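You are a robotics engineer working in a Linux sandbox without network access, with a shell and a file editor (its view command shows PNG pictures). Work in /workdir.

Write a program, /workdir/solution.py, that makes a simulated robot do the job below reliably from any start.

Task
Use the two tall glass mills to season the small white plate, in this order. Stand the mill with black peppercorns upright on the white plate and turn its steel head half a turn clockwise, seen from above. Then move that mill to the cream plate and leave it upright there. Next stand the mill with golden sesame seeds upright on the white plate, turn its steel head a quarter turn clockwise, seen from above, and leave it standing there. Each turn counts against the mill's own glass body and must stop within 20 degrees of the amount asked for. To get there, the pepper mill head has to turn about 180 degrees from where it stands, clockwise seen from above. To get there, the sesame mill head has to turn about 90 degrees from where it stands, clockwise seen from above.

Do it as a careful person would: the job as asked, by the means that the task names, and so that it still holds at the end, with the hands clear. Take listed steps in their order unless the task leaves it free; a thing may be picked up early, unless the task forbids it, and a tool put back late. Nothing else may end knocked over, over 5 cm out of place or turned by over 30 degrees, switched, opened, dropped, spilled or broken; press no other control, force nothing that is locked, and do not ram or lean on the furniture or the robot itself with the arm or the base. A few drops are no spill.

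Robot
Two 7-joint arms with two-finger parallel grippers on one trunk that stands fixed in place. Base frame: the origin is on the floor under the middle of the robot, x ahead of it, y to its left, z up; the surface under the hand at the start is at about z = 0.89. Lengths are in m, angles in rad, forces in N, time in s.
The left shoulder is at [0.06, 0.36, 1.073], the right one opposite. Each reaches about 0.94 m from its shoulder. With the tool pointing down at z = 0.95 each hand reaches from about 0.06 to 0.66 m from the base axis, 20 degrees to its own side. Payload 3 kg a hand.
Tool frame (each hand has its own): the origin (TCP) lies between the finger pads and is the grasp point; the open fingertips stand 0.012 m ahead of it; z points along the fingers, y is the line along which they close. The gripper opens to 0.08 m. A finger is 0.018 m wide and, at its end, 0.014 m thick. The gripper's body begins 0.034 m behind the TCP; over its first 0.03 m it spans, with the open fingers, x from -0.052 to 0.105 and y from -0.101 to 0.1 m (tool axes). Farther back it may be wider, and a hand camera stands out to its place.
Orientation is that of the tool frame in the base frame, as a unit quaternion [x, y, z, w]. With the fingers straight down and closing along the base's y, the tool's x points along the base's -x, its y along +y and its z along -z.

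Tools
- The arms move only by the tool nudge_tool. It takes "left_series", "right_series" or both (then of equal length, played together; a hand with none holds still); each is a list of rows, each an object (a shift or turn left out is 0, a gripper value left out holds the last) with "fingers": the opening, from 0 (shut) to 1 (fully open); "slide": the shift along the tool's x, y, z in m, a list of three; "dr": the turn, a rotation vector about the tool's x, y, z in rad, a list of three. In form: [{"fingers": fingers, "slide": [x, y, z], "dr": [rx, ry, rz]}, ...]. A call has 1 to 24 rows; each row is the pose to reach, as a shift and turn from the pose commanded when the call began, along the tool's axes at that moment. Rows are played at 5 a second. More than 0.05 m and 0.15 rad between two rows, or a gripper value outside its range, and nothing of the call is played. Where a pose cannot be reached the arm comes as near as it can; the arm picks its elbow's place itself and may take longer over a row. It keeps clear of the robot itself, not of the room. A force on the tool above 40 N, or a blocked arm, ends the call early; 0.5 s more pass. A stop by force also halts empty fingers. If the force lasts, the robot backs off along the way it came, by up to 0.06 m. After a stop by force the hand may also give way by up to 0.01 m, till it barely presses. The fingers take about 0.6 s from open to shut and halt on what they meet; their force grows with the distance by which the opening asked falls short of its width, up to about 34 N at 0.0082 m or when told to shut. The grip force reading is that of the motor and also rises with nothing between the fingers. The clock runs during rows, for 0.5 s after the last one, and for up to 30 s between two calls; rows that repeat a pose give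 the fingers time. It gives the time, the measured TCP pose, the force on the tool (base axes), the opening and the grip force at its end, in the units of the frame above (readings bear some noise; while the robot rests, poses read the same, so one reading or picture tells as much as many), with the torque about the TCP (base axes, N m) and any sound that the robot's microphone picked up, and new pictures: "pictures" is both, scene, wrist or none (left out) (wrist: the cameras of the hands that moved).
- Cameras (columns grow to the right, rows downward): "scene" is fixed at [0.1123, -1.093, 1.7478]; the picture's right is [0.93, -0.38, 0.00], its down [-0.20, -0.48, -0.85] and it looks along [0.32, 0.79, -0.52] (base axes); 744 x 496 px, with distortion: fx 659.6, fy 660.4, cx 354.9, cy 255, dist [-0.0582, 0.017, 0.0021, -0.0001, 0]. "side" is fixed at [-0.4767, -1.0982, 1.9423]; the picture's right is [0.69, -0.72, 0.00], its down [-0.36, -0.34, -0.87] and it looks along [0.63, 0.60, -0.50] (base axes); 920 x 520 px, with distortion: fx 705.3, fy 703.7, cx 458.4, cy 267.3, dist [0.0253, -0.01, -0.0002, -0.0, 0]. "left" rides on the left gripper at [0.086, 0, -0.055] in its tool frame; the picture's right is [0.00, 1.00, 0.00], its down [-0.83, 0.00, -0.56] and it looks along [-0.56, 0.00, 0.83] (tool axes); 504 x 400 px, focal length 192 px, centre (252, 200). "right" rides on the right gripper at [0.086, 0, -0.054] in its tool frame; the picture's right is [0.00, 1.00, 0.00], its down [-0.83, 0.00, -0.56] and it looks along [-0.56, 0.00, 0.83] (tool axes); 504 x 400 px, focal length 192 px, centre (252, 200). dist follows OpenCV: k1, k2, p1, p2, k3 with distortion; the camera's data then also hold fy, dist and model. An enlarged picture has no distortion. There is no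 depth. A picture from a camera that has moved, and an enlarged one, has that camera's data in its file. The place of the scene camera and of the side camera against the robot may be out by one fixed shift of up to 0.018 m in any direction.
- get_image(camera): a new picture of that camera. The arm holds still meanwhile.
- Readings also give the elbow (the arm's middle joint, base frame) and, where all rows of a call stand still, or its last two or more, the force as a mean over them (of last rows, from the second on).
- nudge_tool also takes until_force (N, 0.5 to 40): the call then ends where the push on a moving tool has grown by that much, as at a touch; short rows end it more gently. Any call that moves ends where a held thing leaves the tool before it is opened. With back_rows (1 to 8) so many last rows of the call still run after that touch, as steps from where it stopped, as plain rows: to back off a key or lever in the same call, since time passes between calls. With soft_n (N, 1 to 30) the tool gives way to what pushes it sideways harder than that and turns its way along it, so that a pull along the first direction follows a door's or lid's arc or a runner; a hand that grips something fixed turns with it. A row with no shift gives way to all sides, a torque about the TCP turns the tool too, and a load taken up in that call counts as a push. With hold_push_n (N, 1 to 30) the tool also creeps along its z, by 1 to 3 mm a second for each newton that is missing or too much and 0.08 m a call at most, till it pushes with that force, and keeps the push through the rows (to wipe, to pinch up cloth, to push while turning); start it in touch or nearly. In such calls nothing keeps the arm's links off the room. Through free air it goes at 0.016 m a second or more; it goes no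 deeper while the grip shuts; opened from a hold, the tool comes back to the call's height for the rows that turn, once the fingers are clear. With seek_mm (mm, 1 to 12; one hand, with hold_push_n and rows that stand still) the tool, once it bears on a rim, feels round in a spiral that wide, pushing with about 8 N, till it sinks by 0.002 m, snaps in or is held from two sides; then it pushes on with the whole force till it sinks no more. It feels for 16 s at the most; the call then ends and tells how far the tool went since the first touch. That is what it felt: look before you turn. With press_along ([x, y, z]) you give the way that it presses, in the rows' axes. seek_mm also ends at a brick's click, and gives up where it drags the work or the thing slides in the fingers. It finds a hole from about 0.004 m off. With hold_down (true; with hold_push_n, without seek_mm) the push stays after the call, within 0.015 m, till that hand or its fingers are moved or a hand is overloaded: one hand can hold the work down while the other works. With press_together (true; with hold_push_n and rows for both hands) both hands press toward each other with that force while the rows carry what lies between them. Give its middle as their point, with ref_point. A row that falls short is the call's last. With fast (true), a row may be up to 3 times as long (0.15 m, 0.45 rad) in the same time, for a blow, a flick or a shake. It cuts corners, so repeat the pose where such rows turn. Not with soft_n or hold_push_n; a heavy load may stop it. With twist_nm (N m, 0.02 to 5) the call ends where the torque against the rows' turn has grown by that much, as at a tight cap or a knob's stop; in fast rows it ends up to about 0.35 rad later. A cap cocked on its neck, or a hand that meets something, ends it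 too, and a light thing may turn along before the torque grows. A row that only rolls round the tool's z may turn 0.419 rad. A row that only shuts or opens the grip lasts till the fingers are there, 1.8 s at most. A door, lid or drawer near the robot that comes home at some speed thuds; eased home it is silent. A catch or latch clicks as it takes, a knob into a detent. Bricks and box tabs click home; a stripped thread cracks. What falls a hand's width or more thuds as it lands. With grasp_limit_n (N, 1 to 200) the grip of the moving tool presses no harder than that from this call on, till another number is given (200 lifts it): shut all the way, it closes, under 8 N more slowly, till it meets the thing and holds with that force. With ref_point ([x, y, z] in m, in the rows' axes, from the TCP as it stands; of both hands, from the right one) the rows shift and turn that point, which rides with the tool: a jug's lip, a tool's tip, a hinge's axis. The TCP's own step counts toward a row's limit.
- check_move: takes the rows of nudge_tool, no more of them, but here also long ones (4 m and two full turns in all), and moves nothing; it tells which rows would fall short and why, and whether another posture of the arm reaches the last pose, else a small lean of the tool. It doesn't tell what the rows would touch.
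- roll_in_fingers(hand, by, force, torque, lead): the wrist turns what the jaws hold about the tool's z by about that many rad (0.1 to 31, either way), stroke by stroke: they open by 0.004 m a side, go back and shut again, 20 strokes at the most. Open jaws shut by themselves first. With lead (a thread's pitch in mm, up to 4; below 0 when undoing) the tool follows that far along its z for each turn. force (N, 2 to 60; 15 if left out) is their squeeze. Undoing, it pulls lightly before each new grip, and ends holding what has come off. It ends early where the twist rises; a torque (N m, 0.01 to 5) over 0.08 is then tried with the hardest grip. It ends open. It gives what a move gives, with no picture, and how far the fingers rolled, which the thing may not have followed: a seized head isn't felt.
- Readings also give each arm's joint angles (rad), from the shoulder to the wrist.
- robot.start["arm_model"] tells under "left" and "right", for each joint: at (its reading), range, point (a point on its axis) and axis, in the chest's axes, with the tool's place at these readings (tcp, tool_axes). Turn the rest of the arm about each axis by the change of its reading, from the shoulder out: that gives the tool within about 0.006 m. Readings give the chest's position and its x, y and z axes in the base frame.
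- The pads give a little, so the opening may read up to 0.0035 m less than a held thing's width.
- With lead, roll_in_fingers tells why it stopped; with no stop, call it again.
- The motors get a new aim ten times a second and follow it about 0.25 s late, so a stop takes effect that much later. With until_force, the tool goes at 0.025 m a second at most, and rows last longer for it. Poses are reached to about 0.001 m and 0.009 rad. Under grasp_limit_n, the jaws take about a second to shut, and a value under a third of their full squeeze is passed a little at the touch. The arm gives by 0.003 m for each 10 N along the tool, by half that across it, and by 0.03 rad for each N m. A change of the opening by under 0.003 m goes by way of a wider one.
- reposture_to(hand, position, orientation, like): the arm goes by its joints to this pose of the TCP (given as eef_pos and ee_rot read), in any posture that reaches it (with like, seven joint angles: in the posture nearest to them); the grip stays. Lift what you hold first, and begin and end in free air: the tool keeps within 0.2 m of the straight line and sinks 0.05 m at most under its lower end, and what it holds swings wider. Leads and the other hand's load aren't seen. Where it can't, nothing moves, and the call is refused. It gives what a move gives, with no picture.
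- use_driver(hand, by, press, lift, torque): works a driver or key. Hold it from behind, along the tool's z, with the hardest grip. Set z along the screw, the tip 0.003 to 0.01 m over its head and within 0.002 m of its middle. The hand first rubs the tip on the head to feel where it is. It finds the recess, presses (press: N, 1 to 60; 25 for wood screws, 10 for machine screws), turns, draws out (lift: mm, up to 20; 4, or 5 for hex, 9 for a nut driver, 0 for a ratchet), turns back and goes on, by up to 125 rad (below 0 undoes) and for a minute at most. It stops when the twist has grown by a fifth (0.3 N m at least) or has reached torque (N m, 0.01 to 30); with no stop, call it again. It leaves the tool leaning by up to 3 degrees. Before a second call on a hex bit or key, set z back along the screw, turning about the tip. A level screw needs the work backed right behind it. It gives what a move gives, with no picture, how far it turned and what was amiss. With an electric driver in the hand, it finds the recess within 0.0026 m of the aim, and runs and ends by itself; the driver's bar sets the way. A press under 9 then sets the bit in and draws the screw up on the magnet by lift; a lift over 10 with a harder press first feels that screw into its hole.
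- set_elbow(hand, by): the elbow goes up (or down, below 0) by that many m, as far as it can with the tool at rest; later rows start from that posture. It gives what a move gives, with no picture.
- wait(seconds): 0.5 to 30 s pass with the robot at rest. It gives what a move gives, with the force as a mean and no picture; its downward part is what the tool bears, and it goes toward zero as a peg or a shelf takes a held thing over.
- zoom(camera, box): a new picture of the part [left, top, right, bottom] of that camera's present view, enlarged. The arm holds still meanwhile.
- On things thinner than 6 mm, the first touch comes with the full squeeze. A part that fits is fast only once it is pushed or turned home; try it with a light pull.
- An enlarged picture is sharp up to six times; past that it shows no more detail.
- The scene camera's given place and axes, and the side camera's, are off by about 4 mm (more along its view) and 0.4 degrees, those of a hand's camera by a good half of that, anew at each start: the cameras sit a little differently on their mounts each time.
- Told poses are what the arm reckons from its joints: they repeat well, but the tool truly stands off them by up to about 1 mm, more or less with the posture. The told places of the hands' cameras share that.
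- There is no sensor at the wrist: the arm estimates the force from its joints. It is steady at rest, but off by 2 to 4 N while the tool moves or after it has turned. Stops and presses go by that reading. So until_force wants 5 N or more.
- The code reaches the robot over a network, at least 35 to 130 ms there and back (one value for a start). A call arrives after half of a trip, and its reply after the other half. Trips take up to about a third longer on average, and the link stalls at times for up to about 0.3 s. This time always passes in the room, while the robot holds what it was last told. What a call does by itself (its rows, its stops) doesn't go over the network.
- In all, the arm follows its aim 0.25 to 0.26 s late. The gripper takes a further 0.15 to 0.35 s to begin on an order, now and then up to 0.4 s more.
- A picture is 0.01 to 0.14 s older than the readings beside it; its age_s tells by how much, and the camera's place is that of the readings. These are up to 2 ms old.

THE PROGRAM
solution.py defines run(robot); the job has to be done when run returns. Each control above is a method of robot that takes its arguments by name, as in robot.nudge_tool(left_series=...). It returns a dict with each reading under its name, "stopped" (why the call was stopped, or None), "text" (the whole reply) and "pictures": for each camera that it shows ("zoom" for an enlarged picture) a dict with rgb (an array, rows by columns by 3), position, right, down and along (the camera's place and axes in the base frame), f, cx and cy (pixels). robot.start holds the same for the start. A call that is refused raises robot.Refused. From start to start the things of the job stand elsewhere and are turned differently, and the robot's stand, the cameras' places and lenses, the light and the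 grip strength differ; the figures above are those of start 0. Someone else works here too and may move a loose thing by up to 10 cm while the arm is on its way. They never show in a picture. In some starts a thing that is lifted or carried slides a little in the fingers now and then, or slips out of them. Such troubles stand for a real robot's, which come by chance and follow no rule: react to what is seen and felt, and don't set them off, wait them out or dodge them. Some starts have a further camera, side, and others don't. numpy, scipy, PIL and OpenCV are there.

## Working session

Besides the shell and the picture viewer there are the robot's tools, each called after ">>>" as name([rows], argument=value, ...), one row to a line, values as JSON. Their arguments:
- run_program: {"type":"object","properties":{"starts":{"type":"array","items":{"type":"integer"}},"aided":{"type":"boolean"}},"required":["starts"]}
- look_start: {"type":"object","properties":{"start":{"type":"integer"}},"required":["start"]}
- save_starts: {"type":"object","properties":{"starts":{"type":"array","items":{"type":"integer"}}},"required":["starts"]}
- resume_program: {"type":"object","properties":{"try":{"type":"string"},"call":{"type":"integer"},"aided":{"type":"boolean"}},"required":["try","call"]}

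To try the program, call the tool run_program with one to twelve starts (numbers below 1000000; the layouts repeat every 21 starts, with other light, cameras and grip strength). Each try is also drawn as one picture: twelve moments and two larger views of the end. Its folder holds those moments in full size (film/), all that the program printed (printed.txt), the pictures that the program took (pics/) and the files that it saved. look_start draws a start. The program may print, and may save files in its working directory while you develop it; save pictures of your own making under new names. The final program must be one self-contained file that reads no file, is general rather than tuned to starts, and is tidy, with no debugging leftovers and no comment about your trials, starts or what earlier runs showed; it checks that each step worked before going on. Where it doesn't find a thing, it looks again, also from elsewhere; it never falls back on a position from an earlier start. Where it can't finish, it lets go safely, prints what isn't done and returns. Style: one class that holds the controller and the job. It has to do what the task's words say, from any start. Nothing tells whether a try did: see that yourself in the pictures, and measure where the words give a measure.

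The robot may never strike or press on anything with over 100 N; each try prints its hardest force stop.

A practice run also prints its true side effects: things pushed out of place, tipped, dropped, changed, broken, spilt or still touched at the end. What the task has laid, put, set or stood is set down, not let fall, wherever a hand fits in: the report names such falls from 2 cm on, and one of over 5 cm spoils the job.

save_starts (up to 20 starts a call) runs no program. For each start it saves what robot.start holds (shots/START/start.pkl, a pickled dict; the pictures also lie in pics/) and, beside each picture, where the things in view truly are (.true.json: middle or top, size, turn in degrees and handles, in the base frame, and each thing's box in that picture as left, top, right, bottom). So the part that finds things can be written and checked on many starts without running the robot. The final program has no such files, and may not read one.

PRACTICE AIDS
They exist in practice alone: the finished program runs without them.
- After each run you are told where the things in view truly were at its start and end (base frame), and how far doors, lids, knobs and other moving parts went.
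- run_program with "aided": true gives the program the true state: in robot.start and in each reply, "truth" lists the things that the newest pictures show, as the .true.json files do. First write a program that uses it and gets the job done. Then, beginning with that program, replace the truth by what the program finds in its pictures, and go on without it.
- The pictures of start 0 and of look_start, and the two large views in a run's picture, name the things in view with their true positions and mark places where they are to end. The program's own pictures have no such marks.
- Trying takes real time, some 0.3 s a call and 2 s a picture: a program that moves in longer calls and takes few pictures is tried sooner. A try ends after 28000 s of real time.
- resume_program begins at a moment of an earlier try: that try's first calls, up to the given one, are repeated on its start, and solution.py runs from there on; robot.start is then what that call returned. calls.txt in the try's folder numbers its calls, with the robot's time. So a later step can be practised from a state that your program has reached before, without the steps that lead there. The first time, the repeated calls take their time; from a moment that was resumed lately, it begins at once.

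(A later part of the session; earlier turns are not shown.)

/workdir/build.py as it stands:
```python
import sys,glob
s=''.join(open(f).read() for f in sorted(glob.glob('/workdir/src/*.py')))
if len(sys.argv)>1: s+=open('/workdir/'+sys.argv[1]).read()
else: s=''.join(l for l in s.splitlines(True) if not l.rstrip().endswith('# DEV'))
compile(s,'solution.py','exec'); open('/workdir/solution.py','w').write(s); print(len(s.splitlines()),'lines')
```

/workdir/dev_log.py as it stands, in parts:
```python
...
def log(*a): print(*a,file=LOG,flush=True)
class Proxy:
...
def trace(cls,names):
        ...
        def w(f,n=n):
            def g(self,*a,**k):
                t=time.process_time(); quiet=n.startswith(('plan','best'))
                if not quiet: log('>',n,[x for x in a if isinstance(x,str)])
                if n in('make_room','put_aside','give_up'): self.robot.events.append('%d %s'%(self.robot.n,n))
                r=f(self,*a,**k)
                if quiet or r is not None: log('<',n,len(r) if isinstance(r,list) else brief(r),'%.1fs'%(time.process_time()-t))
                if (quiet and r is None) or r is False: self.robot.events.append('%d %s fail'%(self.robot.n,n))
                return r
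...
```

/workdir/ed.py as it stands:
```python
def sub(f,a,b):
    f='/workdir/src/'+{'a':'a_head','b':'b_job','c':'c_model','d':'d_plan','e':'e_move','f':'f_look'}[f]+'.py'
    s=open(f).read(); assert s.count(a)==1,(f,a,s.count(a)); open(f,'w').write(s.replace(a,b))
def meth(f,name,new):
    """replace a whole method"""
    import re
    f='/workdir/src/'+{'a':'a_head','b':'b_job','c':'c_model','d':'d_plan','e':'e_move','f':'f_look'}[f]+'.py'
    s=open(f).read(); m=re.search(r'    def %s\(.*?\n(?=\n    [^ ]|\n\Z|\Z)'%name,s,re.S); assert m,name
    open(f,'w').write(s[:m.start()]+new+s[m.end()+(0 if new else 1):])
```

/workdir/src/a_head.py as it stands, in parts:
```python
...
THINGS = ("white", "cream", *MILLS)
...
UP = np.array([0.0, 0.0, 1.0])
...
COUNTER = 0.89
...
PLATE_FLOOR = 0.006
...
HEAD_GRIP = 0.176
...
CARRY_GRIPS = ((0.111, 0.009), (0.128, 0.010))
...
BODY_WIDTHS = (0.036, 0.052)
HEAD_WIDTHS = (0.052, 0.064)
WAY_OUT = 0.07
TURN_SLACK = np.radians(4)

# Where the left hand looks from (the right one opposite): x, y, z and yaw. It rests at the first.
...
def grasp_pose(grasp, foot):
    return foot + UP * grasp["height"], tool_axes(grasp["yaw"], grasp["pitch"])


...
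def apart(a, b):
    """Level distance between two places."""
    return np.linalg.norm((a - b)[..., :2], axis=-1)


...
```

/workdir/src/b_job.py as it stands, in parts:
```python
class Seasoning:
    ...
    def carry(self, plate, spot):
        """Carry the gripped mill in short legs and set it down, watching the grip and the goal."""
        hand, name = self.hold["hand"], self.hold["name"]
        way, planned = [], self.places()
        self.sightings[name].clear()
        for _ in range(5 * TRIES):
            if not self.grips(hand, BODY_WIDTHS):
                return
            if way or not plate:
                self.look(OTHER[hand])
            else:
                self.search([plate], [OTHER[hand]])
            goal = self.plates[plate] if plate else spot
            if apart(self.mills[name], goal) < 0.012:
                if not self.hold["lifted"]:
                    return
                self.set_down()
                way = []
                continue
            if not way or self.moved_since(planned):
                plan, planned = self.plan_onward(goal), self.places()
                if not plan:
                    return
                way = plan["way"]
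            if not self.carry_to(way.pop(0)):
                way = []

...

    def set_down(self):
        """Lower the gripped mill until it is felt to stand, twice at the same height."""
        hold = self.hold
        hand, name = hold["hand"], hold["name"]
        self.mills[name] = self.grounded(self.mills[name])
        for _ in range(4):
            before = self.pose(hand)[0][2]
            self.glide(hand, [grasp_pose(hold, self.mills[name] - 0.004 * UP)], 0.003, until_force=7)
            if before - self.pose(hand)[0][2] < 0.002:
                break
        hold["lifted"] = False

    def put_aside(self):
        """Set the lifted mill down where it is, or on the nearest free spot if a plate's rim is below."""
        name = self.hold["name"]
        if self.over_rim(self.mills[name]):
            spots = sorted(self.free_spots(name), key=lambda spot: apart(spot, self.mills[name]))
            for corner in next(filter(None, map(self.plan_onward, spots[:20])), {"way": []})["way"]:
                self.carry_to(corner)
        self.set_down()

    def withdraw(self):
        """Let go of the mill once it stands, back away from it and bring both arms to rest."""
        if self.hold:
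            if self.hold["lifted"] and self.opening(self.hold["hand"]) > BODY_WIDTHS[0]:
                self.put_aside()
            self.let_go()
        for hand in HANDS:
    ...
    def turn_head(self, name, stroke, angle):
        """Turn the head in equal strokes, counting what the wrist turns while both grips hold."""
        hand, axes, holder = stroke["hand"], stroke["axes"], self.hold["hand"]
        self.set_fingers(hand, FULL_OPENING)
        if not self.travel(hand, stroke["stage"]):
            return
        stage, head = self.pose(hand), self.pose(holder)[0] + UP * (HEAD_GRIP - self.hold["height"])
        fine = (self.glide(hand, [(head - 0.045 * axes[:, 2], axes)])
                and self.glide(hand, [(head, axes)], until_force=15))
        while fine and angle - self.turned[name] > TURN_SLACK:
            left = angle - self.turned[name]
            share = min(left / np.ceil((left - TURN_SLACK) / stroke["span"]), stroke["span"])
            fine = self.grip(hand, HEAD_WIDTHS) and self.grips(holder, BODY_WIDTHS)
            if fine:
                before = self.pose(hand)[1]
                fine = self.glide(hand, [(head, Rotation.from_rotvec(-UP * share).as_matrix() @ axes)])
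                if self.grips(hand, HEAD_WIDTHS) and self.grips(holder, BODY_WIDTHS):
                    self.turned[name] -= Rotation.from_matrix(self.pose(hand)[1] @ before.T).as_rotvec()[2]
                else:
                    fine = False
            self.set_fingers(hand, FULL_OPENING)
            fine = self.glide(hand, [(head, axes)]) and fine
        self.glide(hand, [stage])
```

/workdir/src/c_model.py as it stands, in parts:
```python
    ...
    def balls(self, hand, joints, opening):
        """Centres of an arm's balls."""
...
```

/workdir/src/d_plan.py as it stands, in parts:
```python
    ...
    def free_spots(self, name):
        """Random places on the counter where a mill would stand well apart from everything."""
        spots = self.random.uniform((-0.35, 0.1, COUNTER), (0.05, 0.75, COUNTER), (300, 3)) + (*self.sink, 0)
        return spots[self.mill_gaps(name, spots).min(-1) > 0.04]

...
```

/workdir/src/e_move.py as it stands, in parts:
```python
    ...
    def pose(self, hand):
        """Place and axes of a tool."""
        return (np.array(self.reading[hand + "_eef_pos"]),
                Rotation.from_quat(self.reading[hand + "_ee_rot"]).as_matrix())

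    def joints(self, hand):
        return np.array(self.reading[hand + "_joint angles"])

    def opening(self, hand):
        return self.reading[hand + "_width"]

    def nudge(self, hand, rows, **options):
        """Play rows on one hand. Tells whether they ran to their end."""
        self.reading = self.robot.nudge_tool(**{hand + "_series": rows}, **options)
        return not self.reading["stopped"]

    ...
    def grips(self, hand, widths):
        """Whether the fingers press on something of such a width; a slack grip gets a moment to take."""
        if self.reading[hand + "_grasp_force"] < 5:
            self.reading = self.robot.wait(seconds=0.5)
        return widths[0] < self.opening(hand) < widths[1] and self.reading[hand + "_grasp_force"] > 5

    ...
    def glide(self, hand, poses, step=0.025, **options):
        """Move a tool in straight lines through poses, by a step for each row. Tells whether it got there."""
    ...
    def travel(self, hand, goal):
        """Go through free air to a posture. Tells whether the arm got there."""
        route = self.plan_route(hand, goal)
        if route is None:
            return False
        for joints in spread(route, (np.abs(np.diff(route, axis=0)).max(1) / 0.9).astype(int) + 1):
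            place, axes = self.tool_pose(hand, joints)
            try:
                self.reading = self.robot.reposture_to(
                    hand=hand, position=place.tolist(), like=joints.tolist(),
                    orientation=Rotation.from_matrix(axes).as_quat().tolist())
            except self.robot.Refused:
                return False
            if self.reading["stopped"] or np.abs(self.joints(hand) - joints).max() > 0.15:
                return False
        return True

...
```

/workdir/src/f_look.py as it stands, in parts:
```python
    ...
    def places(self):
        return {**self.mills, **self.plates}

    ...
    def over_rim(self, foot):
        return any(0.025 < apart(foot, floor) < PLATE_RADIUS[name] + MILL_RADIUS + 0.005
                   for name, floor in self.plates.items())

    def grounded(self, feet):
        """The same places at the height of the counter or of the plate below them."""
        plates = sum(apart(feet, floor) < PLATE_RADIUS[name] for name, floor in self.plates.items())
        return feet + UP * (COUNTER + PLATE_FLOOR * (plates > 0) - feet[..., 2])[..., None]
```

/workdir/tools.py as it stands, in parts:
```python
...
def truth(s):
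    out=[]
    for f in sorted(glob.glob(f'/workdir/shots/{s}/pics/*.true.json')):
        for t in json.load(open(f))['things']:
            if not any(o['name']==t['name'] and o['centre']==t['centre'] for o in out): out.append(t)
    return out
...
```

```bash
cd /workdir && export OMP_NUM_THREADS=1 && rm -rf src_v1 && cp -r src src_v2 && python - <<'EOF'
from ed import *
sub('e','''            if self.reading["stopped"] or np.abs(self.joints(hand) - joints).max() > 0.15:
''','''            planned, reached = self.balls(hand, np.array([joints, self.joints(hand)]), 0)
            if self.reading["stopped"] or np.abs(reached - planned).max() > 0.02:
''')
sub('b','''        way, planned = [], self.places()
''','''        way, planned, width = [], self.places(), self.opening(hand)
''')
sub('b','''            if not self.grips(hand, BODY_WIDTHS):
                return
''','''            if not self.grips(hand, (width - 0.0015, width + 0.0015)):
                return
''')
meth('b','set_down','''    def set_down(self):
        """Lower the gripped mill until it is felt to stand, twice at the same height."""
        hold = self.hold
        hand, name = hold["hand"], hold["name"]
        self.mills[name] = self.grounded(self.mills[name])
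        lowest = grasp_pose(dict(hold, height=min(CARRY_GRIPS)[0] - 0.005), self.mills[name])
        for _ in range(4):
            before = self.pose(hand)[0][2]
            self.glide(hand, [lowest], 0.003, until_force=7)
            if before - self.pose(hand)[0][2] < 0.002:
                break
        hold["lifted"] = False
''')
meth('b','put_aside','''    def put_aside(self):
        """Set the lifted mill down where it is, or on the nearest free spot if a plate's rim is below.

        It may have slipped, so it is taken to hang as low as it can.
        """
        name = self.hold["name"]
        if self.over_rim(self.mills[name]):
            slip = self.mills[name][2] - COUNTER - PLATE_FLOOR
            self.hold["height"] += slip
            self.mills[name] = self.mills[name] - slip * UP
            spots = sorted(self.free_spots(name), key=lambda spot: apart(spot, self.mills[name]))
            for corner in next(filter(None, map(self.plan_onward, spots[:20])), {"way": []})["way"]:
                self.carry_to(corner)
        self.set_down()
''')
sub('b','''        stage, head = self.pose(hand), self.pose(holder)[0] + UP * (HEAD_GRIP - self.hold["height"])
        fine = (self.glide(hand, [(head - 0.045 * axes[:, 2], axes)])
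''','''        stage, (neck, level) = self.pose(hand), self.pose(holder)
        head = neck + UP * (HEAD_GRIP - self.hold["height"])
        fine = (self.glide(holder, [(neck - STEADYING * UP, level)])
                and self.glide(hand, [(head - 0.045 * axes[:, 2], axes)])
''')
sub('a','''WAY_OUT = 0.07
''','''WAY_OUT = 0.07
STEADYING = 0.0012      # how far the holding hand bears down, to keep the mill on the plate
''')
EOF
cat > dev_fault.py <<'EOF'
class Fault(Dev):
    """scenario: list of (kind, ...)"""
    ghost={}; takes=0; legs=0; looks=0
    def find_mill(s,v,n,near): return s.shift(super().find_mill,v,n,near)
    def find_plate(s,v,n,near): return s.shift(super().find_plate,v,n,near)
    def shift(s,f,v,n,near):
        d=np.r_[s.ghost.get(n,(0,0)),0]; r=f(v,n,None if near is None else near-d); return None if r is None else r+d
    def fire(s,key):
        for a in s.script.pop(key,[]):
            log('!!! FAULT',key,a); s.robot.events.append('%d FAULT %s'%(s.robot.n,a))
            if a in THINGS: s.ghost.pop(a)
            elif a=='slip': h=s.hold['hand']; s.nudge(h,[{'fingers':0.7}]); s.nudge(h,[{'fingers':0.0}]*2)
    def take(s,*a): s.takes+=1; s.legs=s.looks=0; return super().take(*a)
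    def look(s,*a,**k): s.looks+=1; s.fire(('look',s.takes,s.looks)); return super().look(*a,**k)
    def carry_to(s,c):
        r=super().carry_to(c); s.legs+=1; s.fire(('leg',s.takes,s.legs)); f=s.mills[s.hold['name']]
        if f[2]>0.915: s.fire(('rim' if s.over_rim(f) else 'high',s.takes))
        return r
    def set_down(s): s.fire(('down',s.takes)); return super().set_down()
def run(robot):
    p=Proxy(robot); j=Fault(p); j.ghost,j.script=SCEN[round(p.truth['pepper']['centre'][0],3)]
    try: j.run()
    except Exception: log(traceback.format_exc()); print(traceback.format_exc()[-600:])
    pickle.dump(dict(start=robot.start,shots=j.shots),open('shots.pkl','wb'))
    print('calls',p.n,'shots',len(j.shots),'events',p.events[:24])
EOF
cat dev_log.py dev_fault.py > dev_f.py; cat >> dev_f.py <<'EOF'
SCEN={0.704:({'pepper':(-0.02,-0.07),'white':(-0.06,0.06),'cream':(-0.04,0.02),'sesame':(-0.03,0.025)},{('look',1,1):['pepper'],('leg',2,2):['white'],('down',4):['cream'],('look',5,2):['sesame']}),
      0.789:({}, {('high',1):['slip'],('rim',4):['slip']})}
EOF
python build.py dev_f.py
```

```text
1252 lines
```

>>> run_program(starts=[3,6], aided=true)

```text
start 3: the program ran to its end; ended at 297 s after 220 calls; force stops 0; side effects: none; picture: runs/016_start3/film.png
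truly, at the start (base frame, m): pepper mill middle [0.704, 0.121, 0.959], turned 156.0 degrees; side plate middle [0.526, 0.02, 0.9], turned -75.0 degrees; pepper mill head middle [0.704, 0.121, 1.053], turned to 0.0 degrees (shut 0.0, open 360.0); side plate middle [0.601, -0.253, 0.9], turned 180.0 degrees; sesame mill middle [0.782, -0.042, 0.959], turned -167.0 degrees; sesame mill head middle [0.782, -0.042, 1.053], turned to 0.0 degrees (shut 0.0, open 360.0); cotton glove middle [0.735, -0.184, 1.342], its own corners [[0.681, -0.134, 1.339], [0.697, -0.165, 1.267], [0.772, -0.226, 1.265], [0.761, -0.197, 1.436]], 22% lying open; ladle middle [0.743, 0.136, 1.326], turned -38.0 degrees; serving spoon middle [0.746, 0.099, 1.323], turned -38.0 degrees; palm scrubber middle [0.736, -0.082, 1.36], turned -150.0 degrees; palm scrubber middle [0.754, -0.113, 1.352], turned -150.0 degrees; narrow turner middle [0.744, 0.051, 1.327], turned -38.0 degrees; cotton glove middle [0.767, -0.18, 1.342], its own corners [[0.73, -0.138, 1.265], [0.741, -0.167, 1.436], [0.821, -0.23, 1.339], [0.805, -0.199, 1.267]], 23% lying open; rubber glove middle [0.74, -0.3, 1.285], its own corners [[0.672, -0.261, 1.217], [0.675, -0.28, 1.226], [0.799, -0.334, 1.149], [0.775, -0.308, 1.449]], 15% lying open; wide turner middle [0.746, 0.006, 1.32], turned -38.0 degrees; rubber glove middle [0.762, -0.287, 1.285], its own corners [[0.696, -0.244, 1.217], [0.727, -0.279, 1.448], [0.826, -0.312, 1.149], [0.805, -0.294, 1.234]], 16% lying open
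truly, at the end (base frame, m): pepper mill middle [0.605, -0.255, 0.966], turned 156.0 degrees; side plate middle [0.526, 0.02, 0.9], turned -75.0 degrees; pepper mill head middle [0.605, -0.255, 1.059], turned to -179.5 degrees (shut 0.0, open 360.0); side plate middle [0.601, -0.253, 0.9], turned 180.0 degrees; sesame mill middle [0.524, 0.016, 0.966], turned -167.0 degrees; sesame mill head middle [0.524, 0.016, 1.059], turned to -90.8 degrees (shut 0.0, open 360.0); rubber glove middle [0.74, -0.3, 1.285], its own corners [[0.672, -0.261, 1.217], [0.675, -0.28, 1.226], [0.799, -0.334, 1.149], [0.775, -0.308, 1.449]], 15% lying open; rubber glove middle [0.762, -0.287, 1.285], its own corners [[0.696, -0.244, 1.217], [0.727, -0.279, 1.448], [0.826, -0.312, 1.149], [0.805, -0.294, 1.234]], 16% lying open; cotton glove middle [0.735, -0.184, 1.342], its own corners [[0.681, -0.134, 1.339], [0.697, -0.165, 1.267], [0.772, -0.226, 1.265], [0.761, -0.197, 1.436]], 22% lying open
truly, parts that move: pepper mill head turns from 0 (shut) to 360 (open) degrees: 0 at the start, -179.5 to 0 on the way, -179.5 at the end; sesame mill head turns from 0 (shut) to 360 (open) degrees: 0 at the start, -90.8 to 0 on the way, -90.8 at the end; filter tap lever turns from 0 (shut) to 35 (open) degrees: -0 at the start, -0 to -0 on the way, -0 at the end; small tongs arm turns from 0 (shut) to 3 (open) degrees: -0 at the start, -0 to -0 on the way, -0 at the end; kitchen scale tare button slides from 0 (shut) to 2 (open) mm: -0 at the start, -0 to -0 on the way, -0 at the end; room light switch turns from -5 (shut) to 5 (open) degrees: 5 at the start, 5 to 5 on the way, 5 at the end; downlight switch turns from -5 (shut) to 5 (open) degrees: 5 at the start, 5 to 5 on the way, 5 at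 the end; strip light switch turns from -5 (shut) to 5 (open) degrees: 5 at the start, 5 to 5 on the way, 5 at the end
Done: turned the pepper mill by 180 and the sesame mill by 91 degrees.
calls 220 shots 68 events ['11 FAULT pepper', '13 take fail', '42 FAULT white', '117 FAULT cream', '145 FAULT sesame', '147 take fail']

start 6: the program ran to its end; ended at 271 s after 187 calls; force stops 0; side effects: pepper mill tipped; pepper mill was dropped, not set down; pepper mill was let fall 5 cm into its place; picture: runs/016_start6/film.png
truly, at the start (base frame, m): pepper mill middle [0.789, 0.043, 0.959], turned 83.0 degrees; side plate middle [0.475, 0.099, 0.9], turned 161.0 degrees; pepper mill head middle [0.789, 0.043, 1.053], turned to 0.0 degrees (shut 0.0, open 360.0); side plate middle [0.516, -0.356, 0.9], turned -152.0 degrees; sesame mill middle [0.751, -0.082, 0.959], turned -142.0 degrees; sesame mill head middle [0.751, -0.082, 1.053], turned to 0.0 degrees (shut 0.0, open 360.0); rubber glove middle [0.74, -0.3, 1.285], its own corners [[0.672, -0.261, 1.217], [0.675, -0.28, 1.226], [0.799, -0.334, 1.149], [0.775, -0.308, 1.449]], 15% lying open; cotton glove middle [0.735, -0.184, 1.342], its own corners [[0.681, -0.134, 1.339], [0.697, -0.165, 1.267], [0.772, -0.226, 1.265], [0.761, -0.197, 1.436]], 22% lying open; rubber glove middle [0.762, -0.287, 1.285], its own corners [[0.696, -0.244, 1.217], [0.727, -0.279, 1.448], [0.826, -0.312, 1.149], [0.805, -0.294, 1.234]], 16% lying open; cotton glove middle [0.767, -0.18, 1.342], its own corners [[0.73, -0.138, 1.265], [0.741, -0.167, 1.436], [0.821, -0.23, 1.339], [0.805, -0.199, 1.267]], 23% lying open; rubber glove loop middle [0.758, -0.293, 1.46], turned -91.0 degrees; cotton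 glove loop middle [0.744, -0.182, 1.447], turned -91.0 degrees; serving spoon middle [0.746, 0.099, 1.323], turned -38.0 degrees; ladle middle [0.743, 0.136, 1.326], turned -38.0 degrees; palm scrubber middle [0.754, -0.113, 1.352], turned -150.0 degrees; cotton glove loop middle [0.758, -0.182, 1.447], turned -91.0 degrees
truly, at the end (base frame, m): pepper mill middle [0.53, -0.103, 0.92], turned 23.0 degrees; side plate middle [0.475, 0.099, 0.9], turned 161.0 degrees; pepper mill head middle [0.567, -0.189, 0.92], turned to -181.2 degrees (shut 0.0, open 360.0); side plate middle [0.516, -0.356, 0.9], turned -152.0 degrees; sesame mill middle [0.751, -0.082, 0.959], turned -142.0 degrees; sesame mill head middle [0.751, -0.082, 1.053], turned to 0.0 degrees (shut 0.0, open 360.0); rubber glove middle [0.74, -0.3, 1.285], its own corners [[0.672, -0.261, 1.217], [0.675, -0.28, 1.226], [0.799, -0.334, 1.149], [0.775, -0.308, 1.449]], 15% lying open; rubber glove middle [0.762, -0.287, 1.285], its own corners [[0.696, -0.244, 1.217], [0.727, -0.279, 1.448], [0.826, -0.312, 1.149], [0.805, -0.294, 1.234]], 16% lying open; cotton glove middle [0.735, -0.184, 1.342], its own corners [[0.681, -0.134, 1.339], [0.697, -0.165, 1.267], [0.772, -0.226, 1.265], [0.761, -0.197, 1.436]], 22% lying open
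truly, parts that move: pepper mill head turns from 0 (shut) to 360 (open) degrees: 0 at the start, -181.2 to 0 on the way, -181.2 at the end; sesame mill head turns from 0 (shut) to 360 (open) degrees: 0 at the start, 0 to 0 on the way, 0 at the end; filter tap lever turns from 0 (shut) to 35 (open) degrees: -0 at the start, -0 to -0 on the way, -0 at the end; small tongs arm turns from 0 (shut) to 3 (open) degrees: -0 at the start, -0 to -0 on the way, -0 at the end; cutlery drawer slides from 0 (shut) to 420 (open) mm: 0 at the start, 0 to 0 on the way, 0 at the end; kitchen scale tare button slides from 0 (shut) to 2 (open) mm: -0 at the start, -0 to -0 on the way, -0 at the end
Stopped: the pepper mill did not get onto the cream plate
Not done: stand the pepper mill on the cream plate; stand the sesame mill on the white plate; turn the sesame mill's head a quarter turn; leave the pepper mill on the cream plate; leave the sesame mill on the white plate
calls 187 shots 56 events ['22 FAULT slip', '24 put_aside', '116 FAULT slip', '132 take fail', '142 take fail', '152 take fail', '162 take fail', '172 take fail', '182 take fail', '187 give_up']
```

```bash
cd /workdir && python build.py dev_log.py
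```

```text
1225 lines
```

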